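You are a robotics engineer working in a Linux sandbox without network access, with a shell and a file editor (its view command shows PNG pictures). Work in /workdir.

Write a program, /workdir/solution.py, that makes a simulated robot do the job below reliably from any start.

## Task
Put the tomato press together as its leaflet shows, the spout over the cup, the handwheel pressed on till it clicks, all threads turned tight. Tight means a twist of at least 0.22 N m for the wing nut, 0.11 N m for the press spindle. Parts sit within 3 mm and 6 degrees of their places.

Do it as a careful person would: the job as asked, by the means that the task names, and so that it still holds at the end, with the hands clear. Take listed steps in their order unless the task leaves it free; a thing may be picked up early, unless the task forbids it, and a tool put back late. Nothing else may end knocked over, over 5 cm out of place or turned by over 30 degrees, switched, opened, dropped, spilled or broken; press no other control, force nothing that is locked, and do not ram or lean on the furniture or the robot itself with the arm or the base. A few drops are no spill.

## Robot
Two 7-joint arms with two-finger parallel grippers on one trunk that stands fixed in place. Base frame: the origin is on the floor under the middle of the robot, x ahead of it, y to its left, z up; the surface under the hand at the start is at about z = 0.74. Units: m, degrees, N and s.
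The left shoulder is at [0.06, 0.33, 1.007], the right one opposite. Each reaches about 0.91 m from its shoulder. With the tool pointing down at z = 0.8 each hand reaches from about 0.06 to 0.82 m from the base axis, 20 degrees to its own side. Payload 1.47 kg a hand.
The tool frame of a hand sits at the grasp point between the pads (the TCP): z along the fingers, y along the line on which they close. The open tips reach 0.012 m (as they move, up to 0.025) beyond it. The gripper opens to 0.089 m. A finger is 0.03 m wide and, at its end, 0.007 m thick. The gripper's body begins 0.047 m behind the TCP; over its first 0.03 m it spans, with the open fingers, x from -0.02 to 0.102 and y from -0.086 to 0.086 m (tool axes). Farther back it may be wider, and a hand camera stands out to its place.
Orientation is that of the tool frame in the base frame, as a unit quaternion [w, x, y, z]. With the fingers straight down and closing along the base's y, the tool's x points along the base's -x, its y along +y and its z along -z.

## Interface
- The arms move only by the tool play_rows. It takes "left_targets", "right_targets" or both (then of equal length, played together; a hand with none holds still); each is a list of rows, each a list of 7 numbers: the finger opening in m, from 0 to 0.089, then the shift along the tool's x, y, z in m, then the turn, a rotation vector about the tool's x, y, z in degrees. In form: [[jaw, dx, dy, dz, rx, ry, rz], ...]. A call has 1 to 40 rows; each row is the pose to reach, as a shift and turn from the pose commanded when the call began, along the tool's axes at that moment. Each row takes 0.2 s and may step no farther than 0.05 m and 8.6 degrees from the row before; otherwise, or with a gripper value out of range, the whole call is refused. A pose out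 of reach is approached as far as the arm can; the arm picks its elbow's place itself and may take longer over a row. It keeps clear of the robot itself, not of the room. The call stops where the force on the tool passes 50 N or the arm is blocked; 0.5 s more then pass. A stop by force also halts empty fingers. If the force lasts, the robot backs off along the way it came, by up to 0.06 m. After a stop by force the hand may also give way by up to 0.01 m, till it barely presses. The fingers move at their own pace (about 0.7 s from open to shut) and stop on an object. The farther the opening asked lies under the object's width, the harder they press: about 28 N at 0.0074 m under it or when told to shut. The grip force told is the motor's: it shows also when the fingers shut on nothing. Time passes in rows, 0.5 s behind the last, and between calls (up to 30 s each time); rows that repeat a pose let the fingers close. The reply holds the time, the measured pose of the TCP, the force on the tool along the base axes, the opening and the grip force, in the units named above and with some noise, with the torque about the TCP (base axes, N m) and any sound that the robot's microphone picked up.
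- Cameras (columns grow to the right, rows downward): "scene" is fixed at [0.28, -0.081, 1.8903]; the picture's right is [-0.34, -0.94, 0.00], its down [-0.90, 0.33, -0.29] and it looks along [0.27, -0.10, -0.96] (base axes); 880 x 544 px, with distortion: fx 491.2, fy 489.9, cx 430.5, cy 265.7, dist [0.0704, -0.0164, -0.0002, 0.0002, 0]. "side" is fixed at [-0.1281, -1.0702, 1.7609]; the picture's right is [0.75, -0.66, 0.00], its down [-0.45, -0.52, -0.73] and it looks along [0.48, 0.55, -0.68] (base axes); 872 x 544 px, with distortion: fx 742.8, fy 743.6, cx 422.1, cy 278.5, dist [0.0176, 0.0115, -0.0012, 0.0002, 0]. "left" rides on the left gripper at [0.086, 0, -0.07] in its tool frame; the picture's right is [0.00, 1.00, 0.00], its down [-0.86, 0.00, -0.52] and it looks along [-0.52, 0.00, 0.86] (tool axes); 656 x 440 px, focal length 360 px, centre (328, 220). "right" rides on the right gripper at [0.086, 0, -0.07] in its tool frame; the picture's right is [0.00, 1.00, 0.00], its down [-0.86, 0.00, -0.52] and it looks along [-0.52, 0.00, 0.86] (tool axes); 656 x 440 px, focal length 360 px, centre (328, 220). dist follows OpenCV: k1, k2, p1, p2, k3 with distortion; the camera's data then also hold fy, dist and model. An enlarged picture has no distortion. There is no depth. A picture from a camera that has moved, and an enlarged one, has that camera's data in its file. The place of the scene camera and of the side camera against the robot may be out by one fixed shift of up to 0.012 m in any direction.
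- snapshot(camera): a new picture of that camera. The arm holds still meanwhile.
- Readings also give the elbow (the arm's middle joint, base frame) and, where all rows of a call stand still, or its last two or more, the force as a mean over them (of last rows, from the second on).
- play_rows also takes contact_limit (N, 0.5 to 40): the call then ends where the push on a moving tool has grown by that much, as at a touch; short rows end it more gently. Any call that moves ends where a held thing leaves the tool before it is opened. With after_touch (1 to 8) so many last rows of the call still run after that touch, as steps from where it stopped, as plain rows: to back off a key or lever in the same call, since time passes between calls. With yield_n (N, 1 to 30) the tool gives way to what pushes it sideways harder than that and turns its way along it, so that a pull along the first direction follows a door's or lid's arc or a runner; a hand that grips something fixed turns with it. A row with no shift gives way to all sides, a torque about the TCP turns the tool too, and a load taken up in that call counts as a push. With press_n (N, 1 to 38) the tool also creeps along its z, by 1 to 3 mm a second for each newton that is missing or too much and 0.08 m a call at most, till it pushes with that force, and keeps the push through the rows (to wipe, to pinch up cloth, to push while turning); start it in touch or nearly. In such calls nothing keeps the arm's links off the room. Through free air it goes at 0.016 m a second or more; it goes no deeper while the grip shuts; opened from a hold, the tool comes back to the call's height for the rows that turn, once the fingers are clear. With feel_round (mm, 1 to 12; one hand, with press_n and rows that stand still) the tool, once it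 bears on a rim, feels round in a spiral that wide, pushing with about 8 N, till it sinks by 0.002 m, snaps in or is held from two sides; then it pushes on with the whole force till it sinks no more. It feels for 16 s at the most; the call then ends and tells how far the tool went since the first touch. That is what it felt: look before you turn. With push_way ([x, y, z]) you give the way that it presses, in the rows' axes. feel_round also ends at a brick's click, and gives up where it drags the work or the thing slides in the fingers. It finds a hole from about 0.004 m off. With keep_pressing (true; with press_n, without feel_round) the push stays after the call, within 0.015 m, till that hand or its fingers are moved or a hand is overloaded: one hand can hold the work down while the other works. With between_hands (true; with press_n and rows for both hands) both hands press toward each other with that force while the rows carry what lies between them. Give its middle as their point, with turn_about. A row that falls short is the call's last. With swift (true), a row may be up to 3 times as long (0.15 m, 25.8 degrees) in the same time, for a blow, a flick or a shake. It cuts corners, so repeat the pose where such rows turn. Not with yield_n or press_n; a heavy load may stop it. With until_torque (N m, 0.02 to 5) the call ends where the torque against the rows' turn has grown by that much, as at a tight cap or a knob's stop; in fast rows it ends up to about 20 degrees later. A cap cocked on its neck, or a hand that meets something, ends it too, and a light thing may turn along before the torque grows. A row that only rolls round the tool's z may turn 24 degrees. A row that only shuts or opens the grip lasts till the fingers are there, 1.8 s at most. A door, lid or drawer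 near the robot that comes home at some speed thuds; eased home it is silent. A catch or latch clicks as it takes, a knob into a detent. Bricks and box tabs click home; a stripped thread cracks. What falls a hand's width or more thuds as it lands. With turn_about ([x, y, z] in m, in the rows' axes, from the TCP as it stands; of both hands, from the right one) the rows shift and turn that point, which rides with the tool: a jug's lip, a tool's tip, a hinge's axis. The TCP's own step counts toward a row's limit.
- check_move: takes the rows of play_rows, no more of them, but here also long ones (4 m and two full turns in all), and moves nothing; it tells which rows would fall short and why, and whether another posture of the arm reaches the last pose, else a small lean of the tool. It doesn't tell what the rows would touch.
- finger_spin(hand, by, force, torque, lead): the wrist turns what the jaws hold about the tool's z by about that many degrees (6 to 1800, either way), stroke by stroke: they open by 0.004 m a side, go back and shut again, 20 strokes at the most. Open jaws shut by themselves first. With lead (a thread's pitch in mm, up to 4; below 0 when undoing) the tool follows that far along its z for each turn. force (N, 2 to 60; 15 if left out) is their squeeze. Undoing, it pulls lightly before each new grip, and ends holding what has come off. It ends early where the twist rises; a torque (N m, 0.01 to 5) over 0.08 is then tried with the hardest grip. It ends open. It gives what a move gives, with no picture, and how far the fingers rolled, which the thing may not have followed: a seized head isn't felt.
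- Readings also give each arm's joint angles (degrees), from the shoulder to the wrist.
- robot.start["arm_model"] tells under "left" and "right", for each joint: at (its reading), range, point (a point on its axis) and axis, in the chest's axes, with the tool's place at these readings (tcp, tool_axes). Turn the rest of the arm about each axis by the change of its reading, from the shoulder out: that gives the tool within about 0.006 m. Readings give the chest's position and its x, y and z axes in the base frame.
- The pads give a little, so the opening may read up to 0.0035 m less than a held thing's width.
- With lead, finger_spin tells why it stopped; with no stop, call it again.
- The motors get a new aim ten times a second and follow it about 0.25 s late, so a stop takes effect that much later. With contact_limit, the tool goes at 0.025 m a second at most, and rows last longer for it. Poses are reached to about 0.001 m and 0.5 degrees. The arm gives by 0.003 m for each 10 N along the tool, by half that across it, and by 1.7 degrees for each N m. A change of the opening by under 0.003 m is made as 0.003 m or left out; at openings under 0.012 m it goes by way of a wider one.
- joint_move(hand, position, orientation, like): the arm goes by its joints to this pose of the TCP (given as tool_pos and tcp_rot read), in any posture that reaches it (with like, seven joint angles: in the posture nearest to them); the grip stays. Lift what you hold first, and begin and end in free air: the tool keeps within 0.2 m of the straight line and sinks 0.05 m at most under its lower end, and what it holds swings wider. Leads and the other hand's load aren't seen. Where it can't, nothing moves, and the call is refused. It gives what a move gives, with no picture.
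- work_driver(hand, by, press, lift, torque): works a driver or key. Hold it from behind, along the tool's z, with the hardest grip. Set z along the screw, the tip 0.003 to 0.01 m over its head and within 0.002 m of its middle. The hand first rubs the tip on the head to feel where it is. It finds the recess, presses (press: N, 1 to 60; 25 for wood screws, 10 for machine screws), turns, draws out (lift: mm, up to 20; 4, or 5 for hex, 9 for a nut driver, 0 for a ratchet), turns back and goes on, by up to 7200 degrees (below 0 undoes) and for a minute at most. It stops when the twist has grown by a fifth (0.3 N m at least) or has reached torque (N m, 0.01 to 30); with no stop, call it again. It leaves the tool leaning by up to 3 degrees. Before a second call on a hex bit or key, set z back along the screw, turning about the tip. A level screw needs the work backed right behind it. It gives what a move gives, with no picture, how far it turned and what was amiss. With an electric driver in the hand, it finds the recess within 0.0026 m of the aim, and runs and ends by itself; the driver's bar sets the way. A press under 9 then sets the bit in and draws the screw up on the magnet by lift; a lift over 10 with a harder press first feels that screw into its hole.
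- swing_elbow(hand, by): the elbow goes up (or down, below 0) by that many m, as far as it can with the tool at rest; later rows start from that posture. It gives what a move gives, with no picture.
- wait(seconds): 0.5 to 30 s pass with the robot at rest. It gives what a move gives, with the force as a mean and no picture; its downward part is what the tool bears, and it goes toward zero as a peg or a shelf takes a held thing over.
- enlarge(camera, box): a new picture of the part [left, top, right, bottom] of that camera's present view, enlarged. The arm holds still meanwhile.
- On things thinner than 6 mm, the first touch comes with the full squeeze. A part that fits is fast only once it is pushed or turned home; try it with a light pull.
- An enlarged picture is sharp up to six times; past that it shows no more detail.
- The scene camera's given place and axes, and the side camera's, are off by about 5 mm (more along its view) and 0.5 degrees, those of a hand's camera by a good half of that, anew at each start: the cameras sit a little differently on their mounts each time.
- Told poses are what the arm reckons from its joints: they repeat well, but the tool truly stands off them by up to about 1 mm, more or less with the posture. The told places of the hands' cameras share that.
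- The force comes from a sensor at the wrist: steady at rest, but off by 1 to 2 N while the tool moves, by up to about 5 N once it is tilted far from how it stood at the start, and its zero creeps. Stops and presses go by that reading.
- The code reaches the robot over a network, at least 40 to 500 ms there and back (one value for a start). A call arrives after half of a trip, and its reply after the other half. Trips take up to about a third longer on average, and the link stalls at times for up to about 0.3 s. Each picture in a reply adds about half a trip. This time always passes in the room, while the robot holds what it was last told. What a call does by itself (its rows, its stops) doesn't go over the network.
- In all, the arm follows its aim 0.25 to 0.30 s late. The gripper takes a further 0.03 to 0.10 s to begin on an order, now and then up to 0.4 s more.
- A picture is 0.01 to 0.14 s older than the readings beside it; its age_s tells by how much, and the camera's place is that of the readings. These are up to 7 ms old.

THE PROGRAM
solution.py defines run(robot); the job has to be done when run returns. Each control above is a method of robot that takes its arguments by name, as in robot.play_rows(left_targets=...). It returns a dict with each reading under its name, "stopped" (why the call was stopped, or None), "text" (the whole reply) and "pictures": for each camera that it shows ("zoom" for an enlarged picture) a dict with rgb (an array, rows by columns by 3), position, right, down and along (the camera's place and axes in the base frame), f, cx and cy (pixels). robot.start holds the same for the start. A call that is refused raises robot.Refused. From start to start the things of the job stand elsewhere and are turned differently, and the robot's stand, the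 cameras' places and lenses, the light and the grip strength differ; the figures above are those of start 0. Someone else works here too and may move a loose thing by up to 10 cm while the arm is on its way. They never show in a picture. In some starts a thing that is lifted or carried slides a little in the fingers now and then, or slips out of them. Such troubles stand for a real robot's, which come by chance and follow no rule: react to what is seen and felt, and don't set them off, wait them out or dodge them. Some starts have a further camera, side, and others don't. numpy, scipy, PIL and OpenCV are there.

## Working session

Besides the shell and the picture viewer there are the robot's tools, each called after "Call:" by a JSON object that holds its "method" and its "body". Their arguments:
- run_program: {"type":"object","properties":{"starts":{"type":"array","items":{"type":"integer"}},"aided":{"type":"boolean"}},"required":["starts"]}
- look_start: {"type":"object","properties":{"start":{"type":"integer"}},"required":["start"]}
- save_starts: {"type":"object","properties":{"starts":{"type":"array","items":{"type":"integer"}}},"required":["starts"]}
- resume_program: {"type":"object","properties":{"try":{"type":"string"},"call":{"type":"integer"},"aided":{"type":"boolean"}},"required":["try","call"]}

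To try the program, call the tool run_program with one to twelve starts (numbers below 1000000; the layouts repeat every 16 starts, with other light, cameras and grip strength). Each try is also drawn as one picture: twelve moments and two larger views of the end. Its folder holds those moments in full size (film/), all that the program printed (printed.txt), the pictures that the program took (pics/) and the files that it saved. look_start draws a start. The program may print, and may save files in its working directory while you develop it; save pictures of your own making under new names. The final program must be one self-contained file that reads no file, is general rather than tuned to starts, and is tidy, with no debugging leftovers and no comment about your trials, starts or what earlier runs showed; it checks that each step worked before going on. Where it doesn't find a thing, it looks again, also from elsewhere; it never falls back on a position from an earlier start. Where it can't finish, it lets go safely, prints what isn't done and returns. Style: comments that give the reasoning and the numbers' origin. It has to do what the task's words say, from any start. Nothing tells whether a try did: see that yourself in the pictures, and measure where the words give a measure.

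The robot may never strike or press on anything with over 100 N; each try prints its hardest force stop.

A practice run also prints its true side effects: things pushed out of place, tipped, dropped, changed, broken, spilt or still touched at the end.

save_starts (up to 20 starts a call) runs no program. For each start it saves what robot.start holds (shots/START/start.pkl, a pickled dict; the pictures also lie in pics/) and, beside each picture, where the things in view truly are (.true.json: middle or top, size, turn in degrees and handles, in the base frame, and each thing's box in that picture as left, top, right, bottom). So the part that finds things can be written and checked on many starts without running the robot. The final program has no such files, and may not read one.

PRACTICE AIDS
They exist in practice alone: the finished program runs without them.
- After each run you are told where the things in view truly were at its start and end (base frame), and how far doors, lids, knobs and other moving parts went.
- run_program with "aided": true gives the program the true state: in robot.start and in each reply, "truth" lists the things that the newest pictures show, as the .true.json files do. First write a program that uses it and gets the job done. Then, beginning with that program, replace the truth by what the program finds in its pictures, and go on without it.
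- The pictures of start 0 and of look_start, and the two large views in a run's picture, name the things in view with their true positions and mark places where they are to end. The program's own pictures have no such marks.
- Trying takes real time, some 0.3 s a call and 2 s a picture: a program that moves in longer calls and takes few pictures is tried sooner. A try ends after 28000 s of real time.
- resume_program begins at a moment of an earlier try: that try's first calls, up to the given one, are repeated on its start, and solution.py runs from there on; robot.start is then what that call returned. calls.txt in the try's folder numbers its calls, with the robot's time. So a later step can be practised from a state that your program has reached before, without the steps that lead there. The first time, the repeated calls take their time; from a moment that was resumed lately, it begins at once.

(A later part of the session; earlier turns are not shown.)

```bash
cd /workdir; cat src/h_job.py
```

```text
# ---------------------------------------------------------------------------------------------
# The job.
# ---------------------------------------------------------------------------------------------
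@dataclass
class Thread:
    pitch: float
    torque: float    # the twist aimed for in N m: twice what counts as tight, since the reading chatters
    hold: float      # the finger tips' height over the part's origin while they turn it,
    width: float     # what they hold there,
    gap: float       # and the opening that clears the part on the way back


@dataclass
class Step:
    kind: Kind
    place: tuple      # where the part's origin comes to rest when it is lowered
    entry: float      # how far over that place it first meets what takes it
    push: float       # the force that counts as a touch: more would turn the part in an off-centre grip
    drop: float = 0   # it is let go this much higher, where the fingers would otherwise touch down first
    thread: Thread = None


# The leaflet's order. Heights follow from the parts' sizes, stacked on the pedestal or the base plate.
STEPS = (
    Step(CUP, (RING_X, 0, 12), 4, 3), Step(SIEVE, (RING_X, 0, 56), 14, 3, 8),
    Step(PAN, (0, 0, 80), ROD_TOP - 80, 2), Step(TRAY, (0, 0, 84), 4, 2), Step(BASKET, (0, 0, 88), 13, 2),
    Step(PLATE, (0, 0, 88), 71, 4), Step(PAD, (0, 0, 164), 7, 6),
    *(Step(TUBE, (0, y, 84), ROD_TOP - 84, 6) for y in (ROD_Y, -ROD_Y)),
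    Step(BEAM, (0, 0, 188), ROD_TOP - 188, 4),
    *(Step(WASHER, (0, y, 204), ROD_TOP - 204, 3, 5.5) for y in (ROD_Y, -ROD_Y)),
    *(Step(NUT, (0, y, 213.5), 1, 4, thread=Thread(1.5, 0.44, 13.2, 4, 52)) for y in (ROD_Y, -ROD_Y)),
    Step(SPINDLE, (0, 0, 202.5), 2, 4, thread=Thread(4, 0.22, 45.5, 30, 40)), Step(WHEEL, (0, 0, 239.7), 12, 3))
THREAD_TURNS = 5                        # from where nut or spindle takes to where it seats: 7.5 and 20 mm
RUBS = (1.0, 1.0, 1.6, 1.6, 2.4, 3.2)   # radii of the circles that search for a hole; parts have about 1 mm of play
TRIES = 5                               # for each step
MOST_SLIDE = 20                         # a part that slides farther drops out of the deepest grip


def about_pads(hand, motion):
    """A motion about the middle of the pads' grip, 8 mm behind the tips, in the tool frame."""
    centre = upright(z=tip_length(hand.opening) - 8)
    return centre @ motion @ inv(centre)


def fit_held(view, kind, tool, held):
    """The pose of a held part in the tool frame as this picture shows it, and how far it has slid down.

    The pads fix it sideways, better than a picture can; only a thin wall lets it sag that way.
    Changes within the picture's error, 2 mm or 2 degrees, are ignored."""
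    fits, found = [], np.zeros(6)

    def held_for(x):
        return about_pads(view.hand, pose(x[:3] - (start + x[3]) * tool[2, :3], (x[4], x[5], 0))) @ held

    def frame_for(x):
        found[:] = x
        return tool @ held_for(x)

    for start in range(0, MOST_SLIDE + 1, 4):
        _, share = fit([view], kind.all_edges, frame_for, (0.6, 0.5, 0.6, 3, 4 if view.opening < 10 else 0.1, 4),
                       (3, 2, 1.2, 0.7, 0.4))
        slide = start + found[3]
        changed = abs(slide) > 2 or norm(found[4:]) > 2
        fits.append((share - 0.1 * (abs(slide) > 2), held_for(found * (1, 0, 1, 1, 1, 1)) if changed else held, slide))
        log(f'     start {start} share {share:.2f} slide {slide:.1f} x {found.round(1)}')  #DBG
    return max(fits, key=lambda entry: entry[0])[1:]


class Job(Bench):
    def __init__(self, robot):
        super().__init__(robot)
        self.troubles = (Trouble, robot.Refused)
        self.in_hand = None   # the move under way and its part
        self.gripped = None   # that part's pose in the tool frame when it was taken,
        self.held = None      # and as last seen
        self.attempt = 0      # how many tries of the present step have failed

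    def take(self, move, part):
        """Grip and lift a part that has just been measured. Tells whether it still was there."""
        hand, grip, kind = move.hand, move.grip, part.kind
        part.pose = move.start
        hand.set_jaws(grip.gap)
        hand.travel(raised(part.pose @ grip.tool, LIFT), self.obstacles(), feel=True)
        hand.go(hand.pose, hold=1)
        # A last look from just above, where the camera's own errors count least.
        view = hand.close_up(apply(part.pose, kind.edges_at(part.pose)[:, :3]), 5)
        frame, share = fit_resting([view], kind, part.pose, (2, 1.2, 0.7, 0.4))
        log(f'  low look share {share:.2f} shift {(frame - part.pose)[:3, 3].round(1)}')  #DBG
        shot(view, kind, frame, 'low')  #DBG
        if share < 0.25 or norm((frame - part.pose)[:3, 3]) > 3:
            hand.go(hand.within_reach(raised(hand.pose, LIFT), 2), pace=15)   # the jaws may open wide only up here
            return False
        part.pose, tool = frame, frame @ grip.tool
        tool = meddle(self, move, part, tool)  #DBG
        hand.mind_elbow(tool, self.obstacles())
        hand.settle(raised(tool, LIFT))
        if hand.move(raised(tool, 2), pace=3, contact_limit=4):
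            hand.mishaps.append(tool)
            raise Trouble(f'the fingers met something on their way to the {kind.name}')
        if grip.skims:   # feel for the top that the part lies on
            hand.move(raised(tool, -4), pace=0.6, contact_limit=2)
            log(f'  skim at {(hand.pose - tool)[:3, 3].round(1)} F {hand.force}')  #DBG
            part.pose = raised(part.pose, (hand.pose - tool)[2, 3] + 1.5)
            tool = part.pose @ grip.tool
        else:
            hand.settle(tool)
        miss = (inv(tool) @ hand.pose)[:3, 3] * (1, 0, 1)   # along y the jaws draw the part to their middle
        hand.set_jaws(grip.width - 8)                       # 7.4 mm under the width gives the full squeeze
        log(f'  gripped {hand.opening:.1f} (want {grip.width}) miss {miss.round(1)} force {hand.force.round(1)}')  #DBG
        if not hand.holds(grip.width):
            hand.mishaps.append(tool)
            raise Trouble(f'the jaws closed to {hand.opening:.0f} mm on the {kind.name}')
        self.held = pose(-miss) @ inv(grip.tool)
        if grip.final:   # the pads also set the part square to themselves
            askew = np.degrees(np.arcsin(self.held[1, 2])) * np.sign(self.held[2, 2])
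            self.held = about_pads(hand, pose(turn=(askew, 0, 0))) @ self.held
        self.gripped, self.in_hand = self.held, (move, part)
        hand.load = placed_balls(self.held, kind.outline)
        if not move.drag:
            hand.go(raised(tool, LIFT), pace=5)
            if self.measure_held(hand, part) > 3 + self.attempt:
                raise Trouble(f'the {kind.name} has slid too far in the fingers to be carried')
        return True

    def measure_held(self, hand, part):
        """See whether the part has slid or swung in the fingers, and tell by how much it has slid."""
        kind = part.kind
        hand.go(hand.pose, hold=1)
        if not hand.holds(self.in_hand[0].grip.width):
            raise Trouble(f'the {kind.name} is no longer in the fingers')
        points = apply(hand.pose @ self.held, kind.all_edges[:, :3])
        view = hand.close_up(np.vstack([points, points - MOST_SLIDE * UP]), 5)
        note('held', kind=kind.name, held=self.gripped, pose=hand.pose, opening=hand.opening)  #DBG
        self.held, slide = fit_held(view, kind, hand.pose, self.gripped)
        log(f'  held slide {slide:.1f} width {hand.opening:.1f} F {hand.force.round(1)}')  #DBG
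        shot(view, kind, hand.pose @ self.held, 'held')  #DBG
        hand.load = placed_balls(self.held, kind.outline)
        part.pose = hand.pose @ self.held
        return slide

    def carry(self, hand, part, goal):
        """Bring the part to `goal`. As far as the arm reaches, it first stops higher, in case the part has slid."""
        tool = goal @ inv(self.held)
        rise = next((rise for rise in (15, 10, 5) if hand.reach_left(raised(tool, rise)) > 2), 0)
        hand.travel(raised(tool, rise), self.obstacles(part))
        self.measure_held(hand, part)

    def height_over(self, hand, goal):
        return (hand.pose @ self.held - goal)[2, 3]

    def let_go(self, hand, part):
        part.pose = hand.pose @ self.held
        hand.load, self.in_hand, self.held = hand.load[:0], None, None
        hand.loosen()
        hand.go(hand.within_reach(raised(hand.pose, LIFT), 2), pace=8)

    def set_down(self, hand, part, spot):
        self.carry(hand, part, raised(spot, LIFT - 15))
        hand.settle(raised(spot, LIFT - 15) @ inv(self.held), within=0.6)
        hand.move(raised(spot, -4) @ inv(self.held), pace=1.5, contact_limit=2)
        log(f'  set down at {self.height_over(hand, spot):.1f}')  #DBG
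        self.let_go(hand, part)
        part.pose = spot

    def insert(self, hand, part, step, goal):
        """Lower the held part onto its mate and down to its seat.

        It may land on a rim, or on the ledge where a rod's thread ends. Then it is rubbed round in
        growing circles under a light push till it sinks, and the aim gives way to the side force."""
        self.carry(hand, part, raised(goal, step.entry + 10))
        hand.mind_elbow(goal @ inv(self.held), self.obstacles(part))
        aim, rubs, last = goal, 0, np.inf
        hand.settle(raised(aim, step.entry + 3) @ inv(self.held))
        # The height is known to about 2 mm, but a washer's ledge lies only 1.5 mm over where it is let go.
        free, low_enough = hand.force, step.drop + 1 if step.drop else 2.2
        for _ in range(20):
            heights = [self.height_over(hand, goal)]
            while heights[-1] > (step.drop or -3):
                # The arm stops 0.3 s late, so rows are short wherever a touch is to be expected.
                heights.append(heights[-1] - (4 if step.drop + 12 < heights[-1] < step.entry - 17 else 1.2))
            stopped = hand.move(*(raised(aim, height) @ inv(self.held) for height in heights), contact_limit=step.push)
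            height = self.height_over(hand, goal)
            log(f'  down -> {(hand.pose @ self.held - goal)[:3, 3].round(1)} entry {step.entry:.1f} F {(hand.force - free).round(1)} {stopped and stopped[:70]}')  #DBG
            # Before any rubbing, a picture tells whether it only seems high because it has slid in the fingers.
            if height > low_enough and last == np.inf:
                self.measure_held(hand, part)
                height = self.height_over(hand, goal)
            if height < low_enough:
                return
            rubs = rubs + 1 if height > last - 1.5 else 0
            if rubs == len(RUBS):
                break
            last, radius = min(last, height), RUBS[rubs]
            # The arm gives 0.6 mm for each newton. The turn lets either end of a part with two holes find its rod.
            pressed = raised(aim, height - 0.6 * step.push)
            circle = [shifted(pressed, radius * direction(a)) @ upright(yaw=np.degrees(radius / ROD_Y) * direction(a / 1.5)[1])
                      for a in range(0, 765, 45)]
            stopped = hand.move(*(frame @ inv(self.held) for frame in (pressed, *circle, pressed)), hold=2, contact_limit=15)
            side = (hand.force - free) * (1, 1, 0)
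            aim = shifted(aim, (hand.pose @ self.held - aim)[:3, 3] * (1, 1, 0) * (norm(side) > 1.5) + side / 8)
            log(f'  rub {radius} -> {(hand.pose @ self.held - goal)[:3, 3].round(1)} F {(hand.force - free).round(1)} aim {(aim - goal)[:2, 3].round(1)} {stopped and stopped[:70]}')  #DBG
        hand.mishaps.append(goal @ inv(self.gripped))
        hand.move(raised(aim, step.entry + 10) @ inv(self.held), pace=4)
        raise Trouble(f'the {part.kind.name} stops {height:.0f} mm over its seat')

    def turning_range(self, hand, part, goal):
        """How far the held part can be turned either way about its axis at `goal`, to 60 degrees."""
        obstacles, limits = self.obstacles(part), []
        for way in (1, -1):
            for angle in range(0, 61, 5):
                tool = goal @ upright(yaw=way * (angle + 5)) @ inv(self.held)
                joints = hand.posture(tool) if hand.reach_left(raised(tool, 12)) > 3 else None
                if joints is None or abs(hand.twist(tool)) > 150 or obstacles.clearance(hand.arm_balls(joints)) < 10 \
                        or obstacles.clearance(placed_balls(tool, gripper_balls(OPEN // 2, tip_length(OPEN // 2)))) < 2:
                    break
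            limits.append(way * angle)
        return limits

    def start_thread(self, hand, part, step, goal):
        """Set a threaded part on and give it its first turn in the grip that it came in. Returns its pose."""
        first, last = self.turning_range(hand, part, goal)
        log(f'  turning range {first} {last}')  #DBG
        for _ in range(3):
            self.insert(hand, part, step, goal @ upright(yaw=first))
            start = hand.pose @ self.held
            hand.move(*(start @ upright(yaw=-angle) @ inv(self.held) for angle in range(0, first - last + 1, 5)), hold=2,
                      **hand.pushing(step.push))
            height = self.height_over(hand, goal)
            log(f'  turned {(hand.pose @ self.held - goal)[:3, 3].round(1)} F {hand.force} T {hand.torque}')  #DBG
            hand.rest(4, **hand.pushing(step.push, UP))
            log(f'  pulled {(hand.pose @ self.held - goal)[:3, 3].round(1)} F {hand.force} T {hand.torque}')  #DBG
            if self.height_over(hand, goal) < height + 2:   # a light pull does not lift it: the thread has taken
                return raised(goal, step.thread.pitch * (last - first) / 360) @ upright(yaw=last)
        raise Trouble(f'the thread of the {part.kind.name} does not take')

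    def screw_home(self, part, step):
        """Run a started thread down in half turns, with the fingers along its axis, and tighten it."""
        thread, hand = step.thread, self.nearer_hand(part)
        if not self.sits(hand, part, part.pose):
            raise Trouble(f'the {part.kind.name} is not on its thread')

        def tool(above=0.0):
            return hand.over((*step.place[:2], part.pose[2, 3] + thread.hold + above), thread.width, roll)

        def turn_left():
            return 360 * (THREAD_TURNS + (part.pose[2, 3] - step.place[2]) / thread.pitch)

        # Strokes end a quarter turn past the middle of the wrist's range, which leaves room to tighten.
        roll = (hand.bearing(part.middle) - yaw_of(part.pose) + 90) % 180 - 90 if part.kind.repeat else -90
        hand.jaws = thread.gap
        hand.travel(tool(25), self.obstacles())
        log(f'  screw {hand.side} lean {180 - lean_of(tool()):.1f} roll {roll:.0f}')  #DBG
        tight = False
        while not tight and turn_left() > -400:
            hand.settle(tool(), pace=5, within=0.6)
            start, zero = hand.pose, hand.torque[2]
            hand.set_jaws(thread.width - 8)
            if not hand.holds(thread.width):
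                raise Trouble(f'the jaws closed to {hand.opening:.0f} mm on the {part.kind.name}')
            # A free thread takes 0.04 N m. The stop comes 0.3 s late, so the stroke that may meet the seat is slow.
            stopped = hand.roll(90 - roll, 22.5 if turn_left() > 250 else 8, until_torque=0.1, **hand.pushing(3))
            log(f'  stroke left {turn_left():.0f} z {start[2, 3]:.1f} -> {hand.pose[2, 3]:.1f} w {hand.opening:.1f} F {hand.force} T {hand.torque} {stopped and stopped[:60]}')  #DBG
            tight = stopped and hand.tighten(zero + thread.torque)
            stroke = (yaw_of(inv(start) @ hand.pose) + 30) % 360 - 30
            part.pose = part.pose @ upright(z=-thread.pitch * stroke / 360, yaw=-stroke)
            hand.set_jaws(thread.gap)
            if not tight:
                back = 180 * round((roll + stroke) / 180 + 0.1)   # wings look the same after half a turn
                hand.roll(-back)
                roll += stroke - back
        hand.go(hand.within_reach(raised(hand.pose, 25)), pace=8)
        log(f'  tight {tight} left {turn_left():.0f}')  #DBG
        if not tight or turn_left() > 300:
            raise Trouble(f'the {part.kind.name} ' + ('binds before it seats' if tight else 'does not come tight'))

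    def press_home(self, part):
        """Press on the handwheel's hub with the shut fingers, harder and harder till it snaps on."""
        hand, top = self.nearer_hand(part), apply(part.pose, WHEEL_TOP * UP)

        def snapped():
            return any(word in each.heard for each in self.hands for word in ('snap', 'click'))

        hand.jaws = 0.0
        hand.travel(hand.over(top + 15 * UP, 0), self.obstacles())
        hand.settle(hand.over(top + 4 * UP, 0), within=0.6)
        if not hand.move(hand.over(top - 4 * UP, 0), pace=1.2, contact_limit=3):
            raise Trouble('the fingers do not feel the handwheel')
        log(f'  press {hand.side} lean {180 - lean_of(hand.pose):.1f} at {hand.pose[:3, 3]}')  #DBG
        for force in (15, 25, 32, 38):
            hand.rest(10, **hand.pushing(force))
            log(f'  pressed {hand.pose[:3, 3]} F {hand.force} {hand.heard}')  #DBG
            if snapped():
                break
        # press_n ends at 38 N. Plain rows add about 1 N for each mm, and the robot stops them at 50 N.
        for _ in range(8):
            if snapped() or norm(hand.force) > 46 or hand.move(raised(hand.pose, -1.5), hold=2):
                break
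            log(f'  pressed more {hand.pose[:3, 3]} F {hand.force} {hand.heard}')  #DBG
        hand.rest(10, **hand.pushing(1))   # eases off; the arm's aim lies far under the wheel by now
        hand.go(hand.over(top + 25 * UP, 0), pace=8)
        if not snapped():
            raise Trouble('the handwheel has not clicked')

    def put_aside(self, move, part):
        if move.drag:
            # The gripped end rides 3 mm up, so that the fingers stay off the table.
            path = [raised(frame, 3) @ move.grip.tool for frame in trailing(move, *move.drag)]
            move.hand.go(raised(move.hand.pose, 3), *path, pace=8)
            self.let_go(move.hand, part)
            part.pose = move.goal
        else:
            self.set_down(move.hand, part, move.goal)

    def choose(self, kind, goal):
        """The part of this kind to go on with, freshly measured. It may have slipped right into its place."""
        for afresh in (False, True):
            if afresh:
                self.take_stock(doubted=kind)
            loose = [part for part in self.parts if part.kind is kind and not part.mounted]
            if loose:
                part = min(loose, key=lambda part: norm((part.pose - goal)[:2, 3] * (0.3, 1)))
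                if norm((part.pose - goal)[:2, 3]) < 30:
                    part.pose = goal
                if part.pose is goal and self.sits(self.nearer_hand(part), part, goal, 0.5) or self.locate(part):
                    return part
        raise Trouble(f'the {kind.name} is nowhere to be seen')

    def mount(self, step):
        """Fetch a part and put it in its place; a thread is only started. Returns the part."""
        kind, goal = step.kind, upright(*step.place)
        goals = [raised(goal, step.drop) @ upright(yaw=yaw) for yaw in (range(0, 180, 15) if kind is NUT else (0,))]
        for hand in self.hands:
            hand.heard = ''
        for _ in range(6):
            part = self.choose(kind, goal)
            if part.mounted:
                return part
            move = plan_next(self.hands, part, goals, step.entry - step.drop + 10, self.others(part))
            if move is None:
                raise Trouble(f'neither hand finds a way to take the {kind.name}')
            log(f' plan {kind.name} {move.hand.side} cost {move.cost:.1f} tilt {180 - lean_of(move.start @ move.grip.tool):.0f}/{180 - lean_of(move.goal @ move.grip.tool):.0f} at {move.grip.tool[:3, 3].round()} goal {move.goal[:3, 3].round()} lean {lean_of(move.goal):.0f}')  #DBG
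            self.make_room_for(move.hand)
            if not self.take(move, part):
                continue
            if move.aside:
                self.put_aside(move, part)
                continue
            goal = raised(move.goal, -step.drop)
            if step.thread:
                goal = self.start_thread(move.hand, part, step, goal)
            else:
                self.insert(move.hand, part, step, goal)
            self.let_go(move.hand, part)
            if not self.sits(move.hand, part, goal):
                raise Trouble(f'the {kind.name} is not seen in its place')
            return part
        raise Trouble(f'the {kind.name} does not come to lie so that it can be mounted')

    def recover(self):
        """After trouble: free the hands and check the base. A part that has slipped out is first looked for straight below."""
        for hand in self.hands:
            hand.rest(2)
            if not len(hand.load):
                hand.loosen()
                hand.move(hand.within_reach(raised(hand.pose, LIFT), 2), pace=8)
        if self.in_hand:
            move, part = self.in_hand
            if move.hand.holds(move.grip.width) and not move.drag:
                self.set_down(move.hand, part, move.start)
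            else:
                self.let_go(move.hand, part)
                part.pose = shifted(move.start, (part.middle - apply(move.start, part.kind.middle)) * (1, 1, 0))
        if len(self.parts) > 1:
            self.follow_base()

    def persist(self, action, *arguments):
        """Do something, and after any trouble tidy up and try again."""
        for self.attempt in range(TRIES):
            try:
                if self.attempt:
                    self.recover()
                return action(*arguments)
            except self.troubles as trouble:
                log('TROUBLE', trouble); save(self, f't{_N[0]}')  #DBG
                print(f'Trouble: {trouble}.')
        raise Trouble(f'{TRIES} tries have failed')

    def do(self, step):
        part = self.persist(self.mount, step)
        if step.thread:
            self.persist(self.screw_home, part, step)
        if step.kind is WHEEL:
            self.persist(self.press_home, part)

    def withdraw(self):
        """Put down what may still be in a hand, and take both hands away."""
        if self.in_hand:
            move, part = self.in_hand
            with contextlib.suppress(*self.troubles):
                self.set_down(move.hand, part, move.start)
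        for hand in self.hands:
            with contextlib.suppress(*self.troubles):
                hand.loosen()
                self.park(hand)


def run(robot):
    job, left = Job(robot), list(STEPS)
    try:
        job.persist(job.get_bearings)
        while left:
            save(job, len(STEPS) - len(left))  #DBG
            job.do(left[0])
            left.pop(0)
        print('The press is put together.')
    except Trouble as trouble:
        print(f'Giving up: {trouble}. Not done: {", ".join(step.kind.name for step in left)}.')
    job.withdraw()
```

```bash
cd /workdir; cat src/f_hand.py src/e_plan.py
```

```text
# ---------------------------------------------------------------------------------------------
# One arm: its moves and its pictures.
# ---------------------------------------------------------------------------------------------
OPEN = 89.0
CLUTTER_TOP = 150.0   # over all that lies loose: a tube in the rack ends at 126
SWING_HEIGHT = 360.0  # a move by the joints may sink by 50 mm, and the highest thing, the leaflet, ends at 286


class Trouble(Exception):
    """Something did not go as planned; the message says what was seen or felt."""


def between(start, end, pace):
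    """Poses along a straight line, `pace` mm and 7.5 degrees apart at most (a row may turn by 8.6)."""
    step = inv(start) @ end
    count = int(np.ceil(max(norm(step[:3, 3]) / pace, norm(turn_vector(step)) / 7.5, 0.5)))
    return [start @ pose(step[:3, 3] * k / count, turn_vector(step) * k / count) for k in range(1, count + 1)]


def aimed_at(point, distance, turn, above_axis=0.0):
    """The tool pose with this orientation that has `point` in the picture's middle, or so many degrees over it."""
    ray = pose(turn=(above_axis, 0, 0))[:3, 2]
    return shifted(pose(turn=turn[:3, :3]), point - turn[:3, :3] @ apply(CAMERA_MOUNT, distance * ray))


class Hand:
    """One arm with its gripper and camera. Its poses are in the world frame."""

    def __init__(self, robot, side):
        self.robot, self.side = robot, side
        self.sign = 1 if side == 'left' else -1
        self.to_world = np.eye(4)       # from the frame that this arm's readings are in
        self.mount_error = np.eye(4)    # from the camera's true pose to its told one
        self.table_colour = np.zeros(3)
        self.jaws = OPEN                # the opening asked for
        self.load = np.zeros((0, 4))    # what it holds, as balls in the tool frame
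        self.heard = ''                 # the sounds told in its replies
        self.mishaps = []               # poses at which a grip or a fit has failed
        picture = robot.start['pictures'][side]
        self.focal, self.size = picture['f'], np.array(picture['rgb'].shape[1::-1])
        self.read(robot.start)

    def read(self, reply):
        def reading(name):
            return np.array(reply[f'{self.side}_{name}'], float)

        self.told = pose(from_metres(reading('tool_pos')), Rotation.from_quat(np.roll(reading('tcp_rot'), -1)).as_matrix())
        self.joints, self.opening = reading('joint angles'), float(reading('width')) * 1000
        self.force, self.torque = reading('ft_force'), reading('ft_torque')
        self.heard += str(reply.get('heard', ''))
        self.reply = reply  #DBG
        return reply.get('stopped')

    @property
    def pose(self):
        return self.to_world @ self.told

    @property
    def shoulder(self):
        return apply(self.to_world, SHOULDERS[self.side])

    @property
    def home(self):
        """Out to its own side, off the table and out of the other arm's way."""
        return self.to_world @ shifted(tool_turn(50 * self.sign), (250, 560 * self.sign, 360))

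    def reach_left(self, tool):
        return reach_left(self.side, inv(self.to_world) @ tool)

    def posture(self, tool):
        return posture(self.side, inv(self.to_world) @ tool)

    def bearing(self, point):
        return heading(point - self.shoulder)

    def twist(self, tool):
        """About what the last joint has to turn by; it ends at 175, where the camera faces the shoulder."""
        return wrap(heading(tool[:3, 1]) + 90 - self.bearing(tool[:3, 3]))

    def mishaps_at(self, tool):
        changes = [inv(mishap) @ tool for mishap in self.mishaps]
        return sum(norm(change[:3, 3]) < 20 and norm(turn_vector(change)) < 25 for change in changes)

    def arm_balls(self, joints):
        return placed_balls(self.to_world, arm_balls(self.side, joints))

    def balls(self):
        return np.vstack([gripper_balls(round(self.opening), round(tip_length(self.opening))), self.load])

    def within_reach(self, tool, slack=10):
        """The pose, drawn toward the shoulder till the arm has that much stretch left."""
        for _ in range(20):
            missing = slack - self.reach_left(tool)
            if missing > 0.1:
                tool = shifted(tool, -missing * direction(self.bearing(tool[:3, 3])))
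        return tool

    def over(self, tips, opening, roll=0.0):
        """The pose with the finger tips at this point and the fingers down, rolled clockwise by `roll`.
        At the top of the press the arm is at full stretch, and may have to lean them out by a few degrees."""
        for lean in np.arange(0, 20, 0.5):
            tool = pose(tips + 4 * UP) @ tool_turn(self.bearing(tips), lean) @ upright(z=4 - tip_length(opening), yaw=roll)
            if self.reach_left(tool) > 6:
                break
        return tool

    def play(self, rows, **options):
        """Play rows of (shift, turn) along the tool's axes. Returns why the robot stopped, or None."""
        rows = [[self.jaws / 1000, *np.divide(row[:3], 1000), *row[3:]] for row in rows]
        stopped = self.read(self.robot.play_rows(**{f'{self.side}_targets': np.array(rows).tolist()}, **options))
        if stopped and 'left the tool' in stopped:
            log(stopped[:80], 'of', len(rows), 'at', self.pose[:3, 3].round())  #DBG
            raise Trouble(f'the part slipped out of the {self.side} hand')
        return stopped

    def rest(self, rows, **options):
        return self.play(np.zeros((rows, 6)), **options)

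    def pushing(self, force, way=-UP):
        """The options that keep up a push, by default straight down."""
        return dict(press_n=force, push_way=(way @ self.pose[:3, :3]).tolist())

    def holds(self, width):
        """The pads give by up to 3.5 mm; on nothing the jaws close by all the 8 mm that they are told to."""
        return max(1.5, width - 4) < self.opening < width + 3

    def move(self, *goals, pace=40, hold=0, **options):
        """Go straight from pose to pose, `pace` mm a row, and rest for `hold` rows.

        Rows count from the pose last commanded. Reckoning them from the measured pose instead takes
        out whatever the arm has sagged or stuck by."""
        poses = [step for a, b in zip((self.pose, *goals), goals) for step in between(a, b, pace)] + [goals[-1]] * hold
        for first in range(0, len(poses), 22):   # so a call turns by less than half a turn
            if first and norm((self.pose - poses[first - 1])[:3, 3]) > 9:
                raise Trouble(f'the {self.side} arm fell short of its path')
            steps = inv(self.pose) @ np.array(poses[first:first + 22])
            stopped = self.play([(*step[:3, 3], *turn_vector(step)) for step in steps], **options)
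            if stopped:
                return stopped
        return None

    def go(self, *goals, **how):
        """A move through free air, where any stop is trouble."""
        stopped = self.move(*goals, **how)
        if stopped:
            raise Trouble(f'the {self.side} arm stopped: {stopped}')

    def settle(self, goal, pace=10, within=0.35):
        """Get to a pose nearby as exactly as the joints' friction lets it: to about 0.3 mm."""
        for _ in range(3):
            self.go(goal, pace=pace, hold=2)
            miss = inv(goal) @ self.pose
            if max(norm(miss[:3, 3]), 1.4 * norm(turn_vector(miss))) < within:
                return
        if norm(miss[:3, 3]) > 2.5:
            raise Trouble(f'the {self.side} arm stays {norm(miss[:3, 3]):.0f} mm off its aim')

    def roll(self, angle, pace=22.5, **options):
        """Roll clockwise about the tool's axis; such rows may turn by 24 degrees."""
        angles = np.linspace(0, angle, int(abs(angle) / (pace + 0.1)) + 2)[1:]
        return self.play([(0, 0, 0, 0, 0, each) for each in (*angles, angle)], **options)

    def tighten(self, torque):
        """Roll on by up to 48 degrees, till the torque reads this much. Under load single readings
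        scatter by 0.06 N m, so a high one is checked against three more."""
        for _ in range(16):
            self.roll(3)
            readings = [self.torque[2]]
            while np.mean(readings) > torque:
                if len(readings) == 4:
                    log('  tightened', readings)  #DBG
                    return True
                self.rest(1)
                readings.append(self.torque[2])
            log('  tighten', readings)  #DBG
        return False

    def set_jaws(self, opening):
        self.jaws = float(np.clip(opening, 0, OPEN))
        self.rest(2)

    def loosen(self):
        """Let go of whatever the jaws squeeze."""
        if self.jaws < self.opening - 1:
            self.set_jaws(self.opening + RELEASE)

    def swing_to(self, goal):
        """Go by the joints, into the posture that the plans assume."""
        told, joints = inv(self.to_world) @ goal, self.posture(goal)
        self.read(self.robot.joint_move(
            hand=self.side, position=((told[:3, 3] + TABLE_Z * UP) / 1000).tolist(), like=joints.tolist(),
            orientation=np.roll(Rotation.from_matrix(told[:3, :3]).as_quat(), 1).tolist()))

    def mind_elbow(self, goal, obstacles):
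        """Rows let the elbow drift aside. Raise it if the forearm would then come close to something at `goal`."""
        balls = placed_balls(pose((goal - self.pose)[:3, 3]), self.arm_balls(self.joints))
        if obstacles.clearance(balls) < 35:
            self.read(self.robot.swing_elbow(hand=self.side, by=0.15))
            log(f'  elbow {obstacles.clearance(balls):.0f} ->', obstacles.clearance(placed_balls(pose((goal - self.pose)[:3, 3]), self.arm_balls(self.joints))), self.joints, self.posture(self.pose))  #DBG

    def arc(self, start, end, pace):
        """Poses from one to the other that circle the shoulder and keep the last joint off its end."""
        def polar(tool):
            offset = tool[:3, 3] - self.shoulder
            local = upright(yaw=-heading(offset)) @ tool
            swing = unit(np.cross(-UP, local[:3, 2])) * (180 - lean_of(local))
            return np.array([heading(offset), norm(offset[:2]), offset[2], yaw_of(pose(turn=-swing) @ local), *swing])

        a, b = polar(start), polar(end)
        change = b - a
        length = np.hypot(np.radians(change[0]) * max(a[1], b[1]), norm(change[1:3]))
        count = int(np.ceil(max(length / pace, (abs(change[0] + change[3]) + norm(change[4:])) / 7, 0.5)))
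        return [pose(self.shoulder) @ upright(yaw=p[0]) @ pose((p[1], 0, p[2]), p[4:]) @ tool_turn(p[3])
                for p in np.linspace(a, b, count + 1)[1:]]

    def route(self, goal, obstacles):
        """Up, across and down to `goal`, at the lowest height that passes everything by 25 mm."""
        start, balls, pace = self.pose, self.balls(), 30 if len(self.load) else 38
        ends = [placed_balls(tool, balls) for tool in (start, goal)]
        floor = max(start[2, 3], goal[2, 3])
        if norm((goal - start)[:2, 3]) > 100:
            # Things may have been moved since they were seen, so long ways lead over all of them.
            floor = max(floor, *(CLUTTER_TOP + tool[2, 3] - end[:, 2].min() for tool, end in zip((start, goal), ends)))
        slack = min(10, self.reach_left(start), self.reach_left(goal))
        paths = []
        for height in np.arange(floor, floor + 300, 25):
            corners = [start, *(raised(tool, height - tool[2, 3]) for tool in (start, goal)), goal]
            path = [self.within_reach(tool, slack) for a, b in zip(corners, corners[1:]) if not np.allclose(a, b)
                    for tool in self.arc(a, b, pace)]
            lack = 0.0
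            for tool in path:
                # Straight over either end the way is as free as the end itself, however tight that is.
                here = placed_balls(tool, balls)
                margin = min(25, *(norm((here - end)[:, :2]).max() - 3 for end in ends))
                if margin > 0:
                    joints = self.posture(tool)
                    here = here if joints is None else np.vstack([here, self.arm_balls(joints)])
                    lack = max(lack, margin / 2 + max(margin - 12.5, 0) - obstacles.clearance(here))
            paths.append((lack, path))
            if not lack:
                break
        lack, path = min(paths, key=lambda entry: entry[0])
        if lack > 20:
            raise Trouble(f'there is no free way for the {self.side} arm')
        self.lack = lack  #DBG
        return (*path, goal)

    def unwind(self, goal, obstacles):
        """Rise, and go by the joints to a pose high up on the way to `goal`."""
        height = SWING_HEIGHT + max(0, (self.pose[2, 3] - placed_balls(self.pose, self.load)[:, 2]).max(initial=0))
        self.go(*self.route(self.within_reach(raised(self.pose, max(0, height - self.pose[2, 3]))), obstacles))
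        bearing, distance = self.bearing(goal[:3, 3]), norm((goal[:3, 3] - self.shoulder)[:2])
        place = (*(self.shoulder + max(distance, 350) * direction(bearing))[:2], height)
        log('  unwind', self.joints.round())  #DBG
        with contextlib.suppress(self.robot.Refused):   # if the joints find no way, rows may still do
            self.swing_to(self.within_reach(shifted(tool_turn(bearing), place), 50))

    def travel(self, goal, obstacles, feel=False):
        """Go to `goal`. With `feel` it goes slowly and stops at a touch, in case a thing has been put in its way.

        Where two joints line up, rows wind them against each other. That lays the elbow aside and would
        end at a joint's stop, so it is undone in time, if possible while the hand is empty."""
        if max(abs(self.joints[2]), abs(self.joints[4]) - 30) > (100 if len(self.load) else 50):
            self.unwind(goal, obstacles)
        self.go(*self.route(goal, obstacles), hold=1, **(dict(contact_limit=8) if feel else {}))
        log(f'  travel {self.side} {goal[:3, 3].round()} lack {self.lack:.0f} miss {(self.pose - goal)[:3, 3].round(1)} slack {self.reach_left(goal):.0f} elbow {forward(self.side, self.joints)[0][2, 3]:.0f}/{0 if self.posture(goal) is None else forward(self.side, self.posture(goal))[0][2, 3]:.0f} armroom {obstacles.clearance(self.arm_balls(self.joints)):.0f} q {self.joints.round().astype(int)}')  #DBG
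        if norm((self.pose - goal)[:3, 3]) > 12:
            raise Trouble(f'the {self.side} arm fell short of its goal')

    def picture(self, box=None):
        if box is None:
            return View(self.robot.snapshot(camera=self.side)['pictures'][self.side], self)
        return View(self.robot.enlarge(camera=self.side, box=[int(edge) for edge in box])['pictures']['zoom'], self)

    def close_up(self, points, margin):
        """An enlarged picture of these points and `margin` mm round them; past 6 times it gains nothing."""
        local = apply(inv(self.pose @ CAMERA_MOUNT), points)
        depth = np.maximum(local[:, 2:], 20)
        low, high = (np.clip((local[:, :2] + side * margin) / depth * self.focal + self.size / 2, 0, self.size)
                     for side in (-1, 1))
        low, high = low.min(0), high.max(0)
        size = self.size * np.clip(((high - low) / self.size).max(), 1 / 6, 1)
        corner = np.clip((low + high - size) / 2, 0, self.size - size)
        return self.picture([*corner, *(corner + size)])

    def quarters(self):
        """The whole view in four enlarged pictures, which overlap so that no rim is lost on a seam."""
        size = 0.54 * self.size
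        corners = np.array([(0, 0), (1, 0), (0, 1), (1, 1)]) * (self.size - size)
        return [self.picture([*corner, *(corner + size)]) for corner in corners]


# ---------------------------------------------------------------------------------------------
# Planning. Once the base is found, the world frame is its frame: x away from the robot, y along
# the line of the rods.
# ---------------------------------------------------------------------------------------------
WORK_AREA = (-40, -50), np.array([420, 640])   # middle and half sizes of the bench, as far as the hands reach
LIFT = 35.0      # this much higher, the fingers are clear of the part in any grip
RELEASE = 5.0    # the jaws open by this much to let go
FIRST_TURN = 15  # a threaded part has to be turned at least this far either way of its goal before it is let go
MOST_TILT = 63   # of the fingers; any flatter, and the wrist would come down on the table
EASY = 6.0       # a plan of this cost, from tilt, stretch and tight room, is good enough not to look for a detour
# The wall behind the table, and room for whatever the neighbours keep on either side.
SURROUNDINGS = [block((390, 600), (-2000, 2000), (0, 1500)), block((-200, 400), (600, 2000), (0, 130)),
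                block((130, 400), (-2000, -610), (0, 330))]
ROOM = [block((-460, 400), (-2000, 590), (-100, 0)), *SURROUNDINGS]


class Obstacles:
    def __init__(self, parts, solids=()):
        solids = [*solids, *((part.pose @ solid[0], *solid[1:]) for part in parts for solid in part.kind.solids)]
        frames, self.half, self.radius, self.bore = (np.array(column, float) for column in zip(*solids))
        self.frames = inv(frames)

    def clearance(self, balls):
        """The least distance between any of the balls (x, y, z, radius) and any solid."""
        local = self.frames[:, :3, :3] @ balls[:, :3].T + self.frames[:, :3, 3:]
        x, y, z = (abs(local) - self.half[..., None]).transpose(1, 0, 2)

        def combined(a, b):
            return np.hypot(np.maximum(a, 0), np.maximum(b, 0)) + np.minimum(np.maximum(a, b), 0)

        across = np.maximum(combined(x, y) - self.radius[:, None], self.bore[:, None] - np.hypot(x, y))
        return (combined(across, z) - balls[:, 3]).min()


@dataclass
class Move:
    cost: float
    hand: 'Hand'
    grip: Grip
    start: np.ndarray         # the part's pose when taken and when put down, each turned about
    goal: np.ndarray = None   # its own axis the way that suits the hand
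    drag: tuple = None        # length and turn, if the part is slid rather than carried
    aside: bool = False       # it only goes to another place on the table


def alike(kind, frame):
    """All the poses in which the part is the same as at `frame`, in steps of 15 degrees for round ones."""
    ends = [frame, frame @ pose(2 * kind.middle, (0, 180, 0))] if kind is TUBE else [frame]
    return np.array([end @ upright(yaw=yaw) for end in ends for yaw in range(0, 360, kind.repeat or 15)])


def turned_rests(kind, rest, step=None):
    """The rest pose at all yaws that differ; by default in steps that move the part's far points by 3 mm."""
    span = 360 if 3 < lean_of(rest) < 177 else kind.repeat or 1
    return [upright(yaw=yaw) @ rest for yaw in np.arange(0, span, step or min(10, np.degrees(3 / kind.radius)))]


def holdable(grip, frames, opening):
    """Those poses of a part in which the fingers point down, more or less, and stay 1 mm off the table."""
    balls, rows = gripper_balls(opening, tip_length(grip.width)), frames[:, 2] @ grip.tool
    lowest = (rows[:, :3] @ balls[:, :3].T - balls[:, 3]).min(1) + rows[:, 3]
    return frames[(rows[:, 2] < -np.cos(np.radians(MOST_TILT))) & (lowest > 1)]


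def easiest(hand, kind, grip, frames, opening, hover, others, budget, spin=0):
    """Of the poses `frames` of a part, the one where the hand holds it most easily, and can also
    turn it by `spin` either way: (cost, pose) or None."""
    ranked = []
    for frame in holdable(grip, frames, opening):
        tools = [frame @ grip.tool, *(frame @ upright(yaw=angle) @ grip.tool for angle in (spin, -spin) if spin)]
        slack = min(hand.reach_left(raised(tool, height)) for tool in tools for height in (0, hover))
        twist = max(abs(hand.twist(tool)) for tool in tools)
        if slack > 2 and twist < 150:
            cost = 4 * (1 + tools[0][2, 2]) + max(0, 1 - slack / 25) ** 2 + (twist / 200) ** 2
            ranked.append((cost + EASY * hand.mishaps_at(tools[0]), frame, tools))
    gripper, best = gripper_balls(opening, tip_length(grip.width)), None
    for cost, frame, tools in sorted(ranked, key=lambda entry: entry[0]):
        if cost >= budget:
            break
        balls = np.vstack([placed_balls(tool, gripper) for tool in tools])
        postures = [hand.posture(tool) for tool in tools] if others.clearance(balls) > 0.5 else [None]
        if any(joints is None for joints in postures):
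            continue
        arm_room = min(others.clearance(hand.arm_balls(joints)) for joints in postures)
        # Where the sixth joint nears 0 the wrist's axes line up, and small moves wind them up.
        cost += 2 * max(0, 1 - arm_room / 30) ** 2 + 2 * max(0, 1 - min(joints[5] for joints in postures) / 25)
        if arm_room > 10 and cost < budget:
            # The way in and out is straight up, and the pan and the beam overhang what lies beside the press.
            room = others.clearance(np.vstack([balls + (0, 0, height, 0) for height in range(0, 130, 10)]))
            cost += 2 * max(0, 1 - room / 8) ** 2
            if room > 0.5 and cost < budget:
                best, budget = (cost, frame), cost
    return best


def ways_to_take(hands, part, grips, obstacles):
    """The easiest moves without a goal for each grip and hand, the easiest first."""
    kind, moves = part.kind, []
    starts = alike(kind, part.pose)
    itself = Obstacles([Part(kind, np.eye(4))])   # known to a few tenths of a mm, like the table
    grips = [grip for grip in grips if len(holdable(grip, starts, grip.gap)) and itself.clearance(grip.balls()) > 0.7]
    for grip, hand in itertools.product(sorted(grips, key=lambda grip: grip.cost), hands):
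        # Ways far worse than the best can still be the only ones that suit the goal, but there is a limit.
        budget = min([move.cost + 8 for move in moves] + [20]) - grip.cost
        take = easiest(hand, kind, grip, starts, grip.gap, LIFT, obstacles, budget)
        if take:
            moves.append(Move(grip.cost + take[0], hand, grip, take[1]))
    return sorted(moves, key=lambda move: move.cost)


def completed(takes, kind, goals, hover, obstacles, spin=0):
    """The easiest of `takes` that can also lower the part from `hover` above one of `goals`, or None."""
    best, goals = None, np.vstack([alike(kind, goal) for goal in goals])
    for take in takes:
        budget = (best.cost if best else 25) - take.cost
        put = budget > 0 and easiest(take.hand, kind, take.grip, goals, take.grip.width + RELEASE, hover, obstacles,
                                     budget, spin)
        if put:
            best = Move(take.cost + put[0], take.hand, take.grip, take.start, put[1])
    return best


def plan_move(hands, part, goals, hover, others):
    """The easiest way for one hand to take the part and mount it, or None."""
    obstacles, grips = Obstacles(others, SURROUNDINGS), [grip for grip in part.kind.grips if grip.final]
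    spin = FIRST_TURN if part.kind in (NUT, SPINDLE) else 0
    return completed(ways_to_take(hands, part, grips, obstacles), part.kind, goals, hover, obstacles, spin)


def free_spots(kind, rest, obstacles):
    """Places on the table between the robot and the press for a part lying like this: (cost, pose), the best first."""
    spots = []
    for x, y, frame in itertools.product(range(-290, -60, 30), range(-450, 451, 30), turned_rests(kind, rest, 45)):
        spot = shifted(frame, (x, y, 0))
        room = obstacles.clearance(placed_balls(spot, kind.outline) * (1, 1, 0, 1) + (0, 0, 5, 0))
        if room > 15:
            spots.append((max(0, 60 - room) / 20 + np.hypot(x + 220, y) / 200, spot))
    return sorted(spots, key=lambda entry: entry[0])


def loose_grips(part):
    """Grips at any tilt along those of the part's waists that lie within 12 degrees of level."""
    grips = []
    for place, width in part.kind.waists:
        place = part.pose @ place
        if abs(place[2, 1]) < 0.2:
            places = [inv(part.pose) @ upright(*place[:3, 3], heading(place[:3, 1]) + side) for side in (90, -90)]
            grips += pinches(places, width, width + 14, (8.5, 6, 4), (-45, -30, -15, 0, 15, 30, 45, 55, 62), -1, 1.0)
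    return grips


def plan_stopover(hands, part, goals, hover, others, twice=True):
    """A move to a free spot of the table that brings the part nearer to being mounted, or None.

    It serves to change hands, to trade a cramped or far-reaching grip for a proper one, or to stand a
    fallen part up. Where that fails, it lays the part so that a second such move can do it."""
    kind, obstacles = part.kind, Obstacles(others, SURROUNDINGS)
    takes, fallen = ways_to_take(hands, part, kind.grips + loose_grips(part), obstacles), lean_of(part.pose)
    for second in (False, True)[:1 + twice] if takes else ():
        for lean in [lean for lean in kind.rests if not second or lean > 45]:
            best, rest = None, kind.lying(lean)
            # If the fingers touch down before the part does, it may drop by a few mm.
            fitting = [take for take in takes if len(holdable(take.grip, alike(kind, raised(rest, 6)), take.grip.gap))]
            for cost, spot in free_spots(kind, rest, obstacles)[:60 if twice and not second else 16] if fitting else ():
                there = completed(fitting, kind, [raised(spot, 6)], LIFT, obstacles)
                if not there:
                    continue
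                plan = functools.partial(plan_stopover, twice=False) if second else plan_move
                onward = plan(hands, Part(kind, spot), goals, hover, others)
                if onward or lean < fallen - 35 and not second:
                    there.cost += cost + (onward.cost if onward else EASY)
                    there.goal, there.aside = raised(there.goal, -6), True
                    best = there if best is None or there.cost < best.cost else best
                if best and (second or best.cost < takes[0].cost + cost + EASY + 5 * (fallen > 45)):
                    break
            if best:
                return best
    return None


def trailing(take, length, turn):
    """The beam's poses as its gripped end is drawn `length` mm, `turn` degrees off its axis, and it swings in behind."""
    end = take.start @ upright(0, take.grip.tool[1, 3])
    way = upright(yaw=turn)[:3, :3] @ unit(end[:3, 3] - take.start[:3, 3])
    return [shifted(end @ upright(yaw=turn * share), way * length * share) @ inv(end) @ take.start
            for share in np.linspace(0, 1, int(length / 15))[1:]]


def plan_drag(hands, part, goals, hover, others):
    """A way to slide the beam out of a gap, to where a hand can take it by its middle, or None."""
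    obstacles = Obstacles(others, SURROUNDINGS)
    takes = ways_to_take(hands, part, BEAM_DRAGS, obstacles)
    # The best grip at either end for either hand: the others would meet the same things on the way.
    takes = {(take.hand, round(take.start[1, 1] * np.sign(take.grip.tool[1, 3]))): take for take in takes[::-1]}.values()
    best = None
    for take, turn, length in itertools.product(takes, (0, 15, -15, 30, -30, 45, -45), (120, 170, 240, 320)):
        hand, grip, cost = take.hand, take.grip, take.cost + length / 300
        path = trailing(take, length, turn)
        balls = np.vstack([BEAM.outline, grip.balls()])
        if best and cost > best.cost or min(hand.reach_left(frame @ grip.tool) for frame in path) < 2:
            continue
        room = min(obstacles.clearance(placed_balls(frame, balls)) - min(5, k) for k, frame in enumerate(path))
        joints = [hand.posture(frame @ grip.tool) for frame in path[::2]] if room > 0 else [None]
        if all(q is not None and obstacles.clearance(hand.arm_balls(q)) > 15 for q in joints):
            onward = plan_move(hands, Part(BEAM, path[-1]), goals, hover, others)
            if onward and (best is None or cost + onward.cost < best.cost):
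                best = Move(cost + onward.cost, hand, grip, take.start, path[-1], (length, turn), True)
    return best


def plan_next(hands, part, goals, hover, others):
    """The next move with this part: straight to its place, or aside first if that is easier. None if there is neither."""
    moves = []
    for planner in (plan_move, plan_drag, plan_stopover) if part.kind is BEAM else (plan_move, plan_stopover):
        if all(move.cost > EASY and not move.aside for move in moves):
            moves += filter(None, [planner(hands, part, goals, hover, others)])
    return min(moves, key=lambda move: move.cost + 2 * move.aside, default=None)
```

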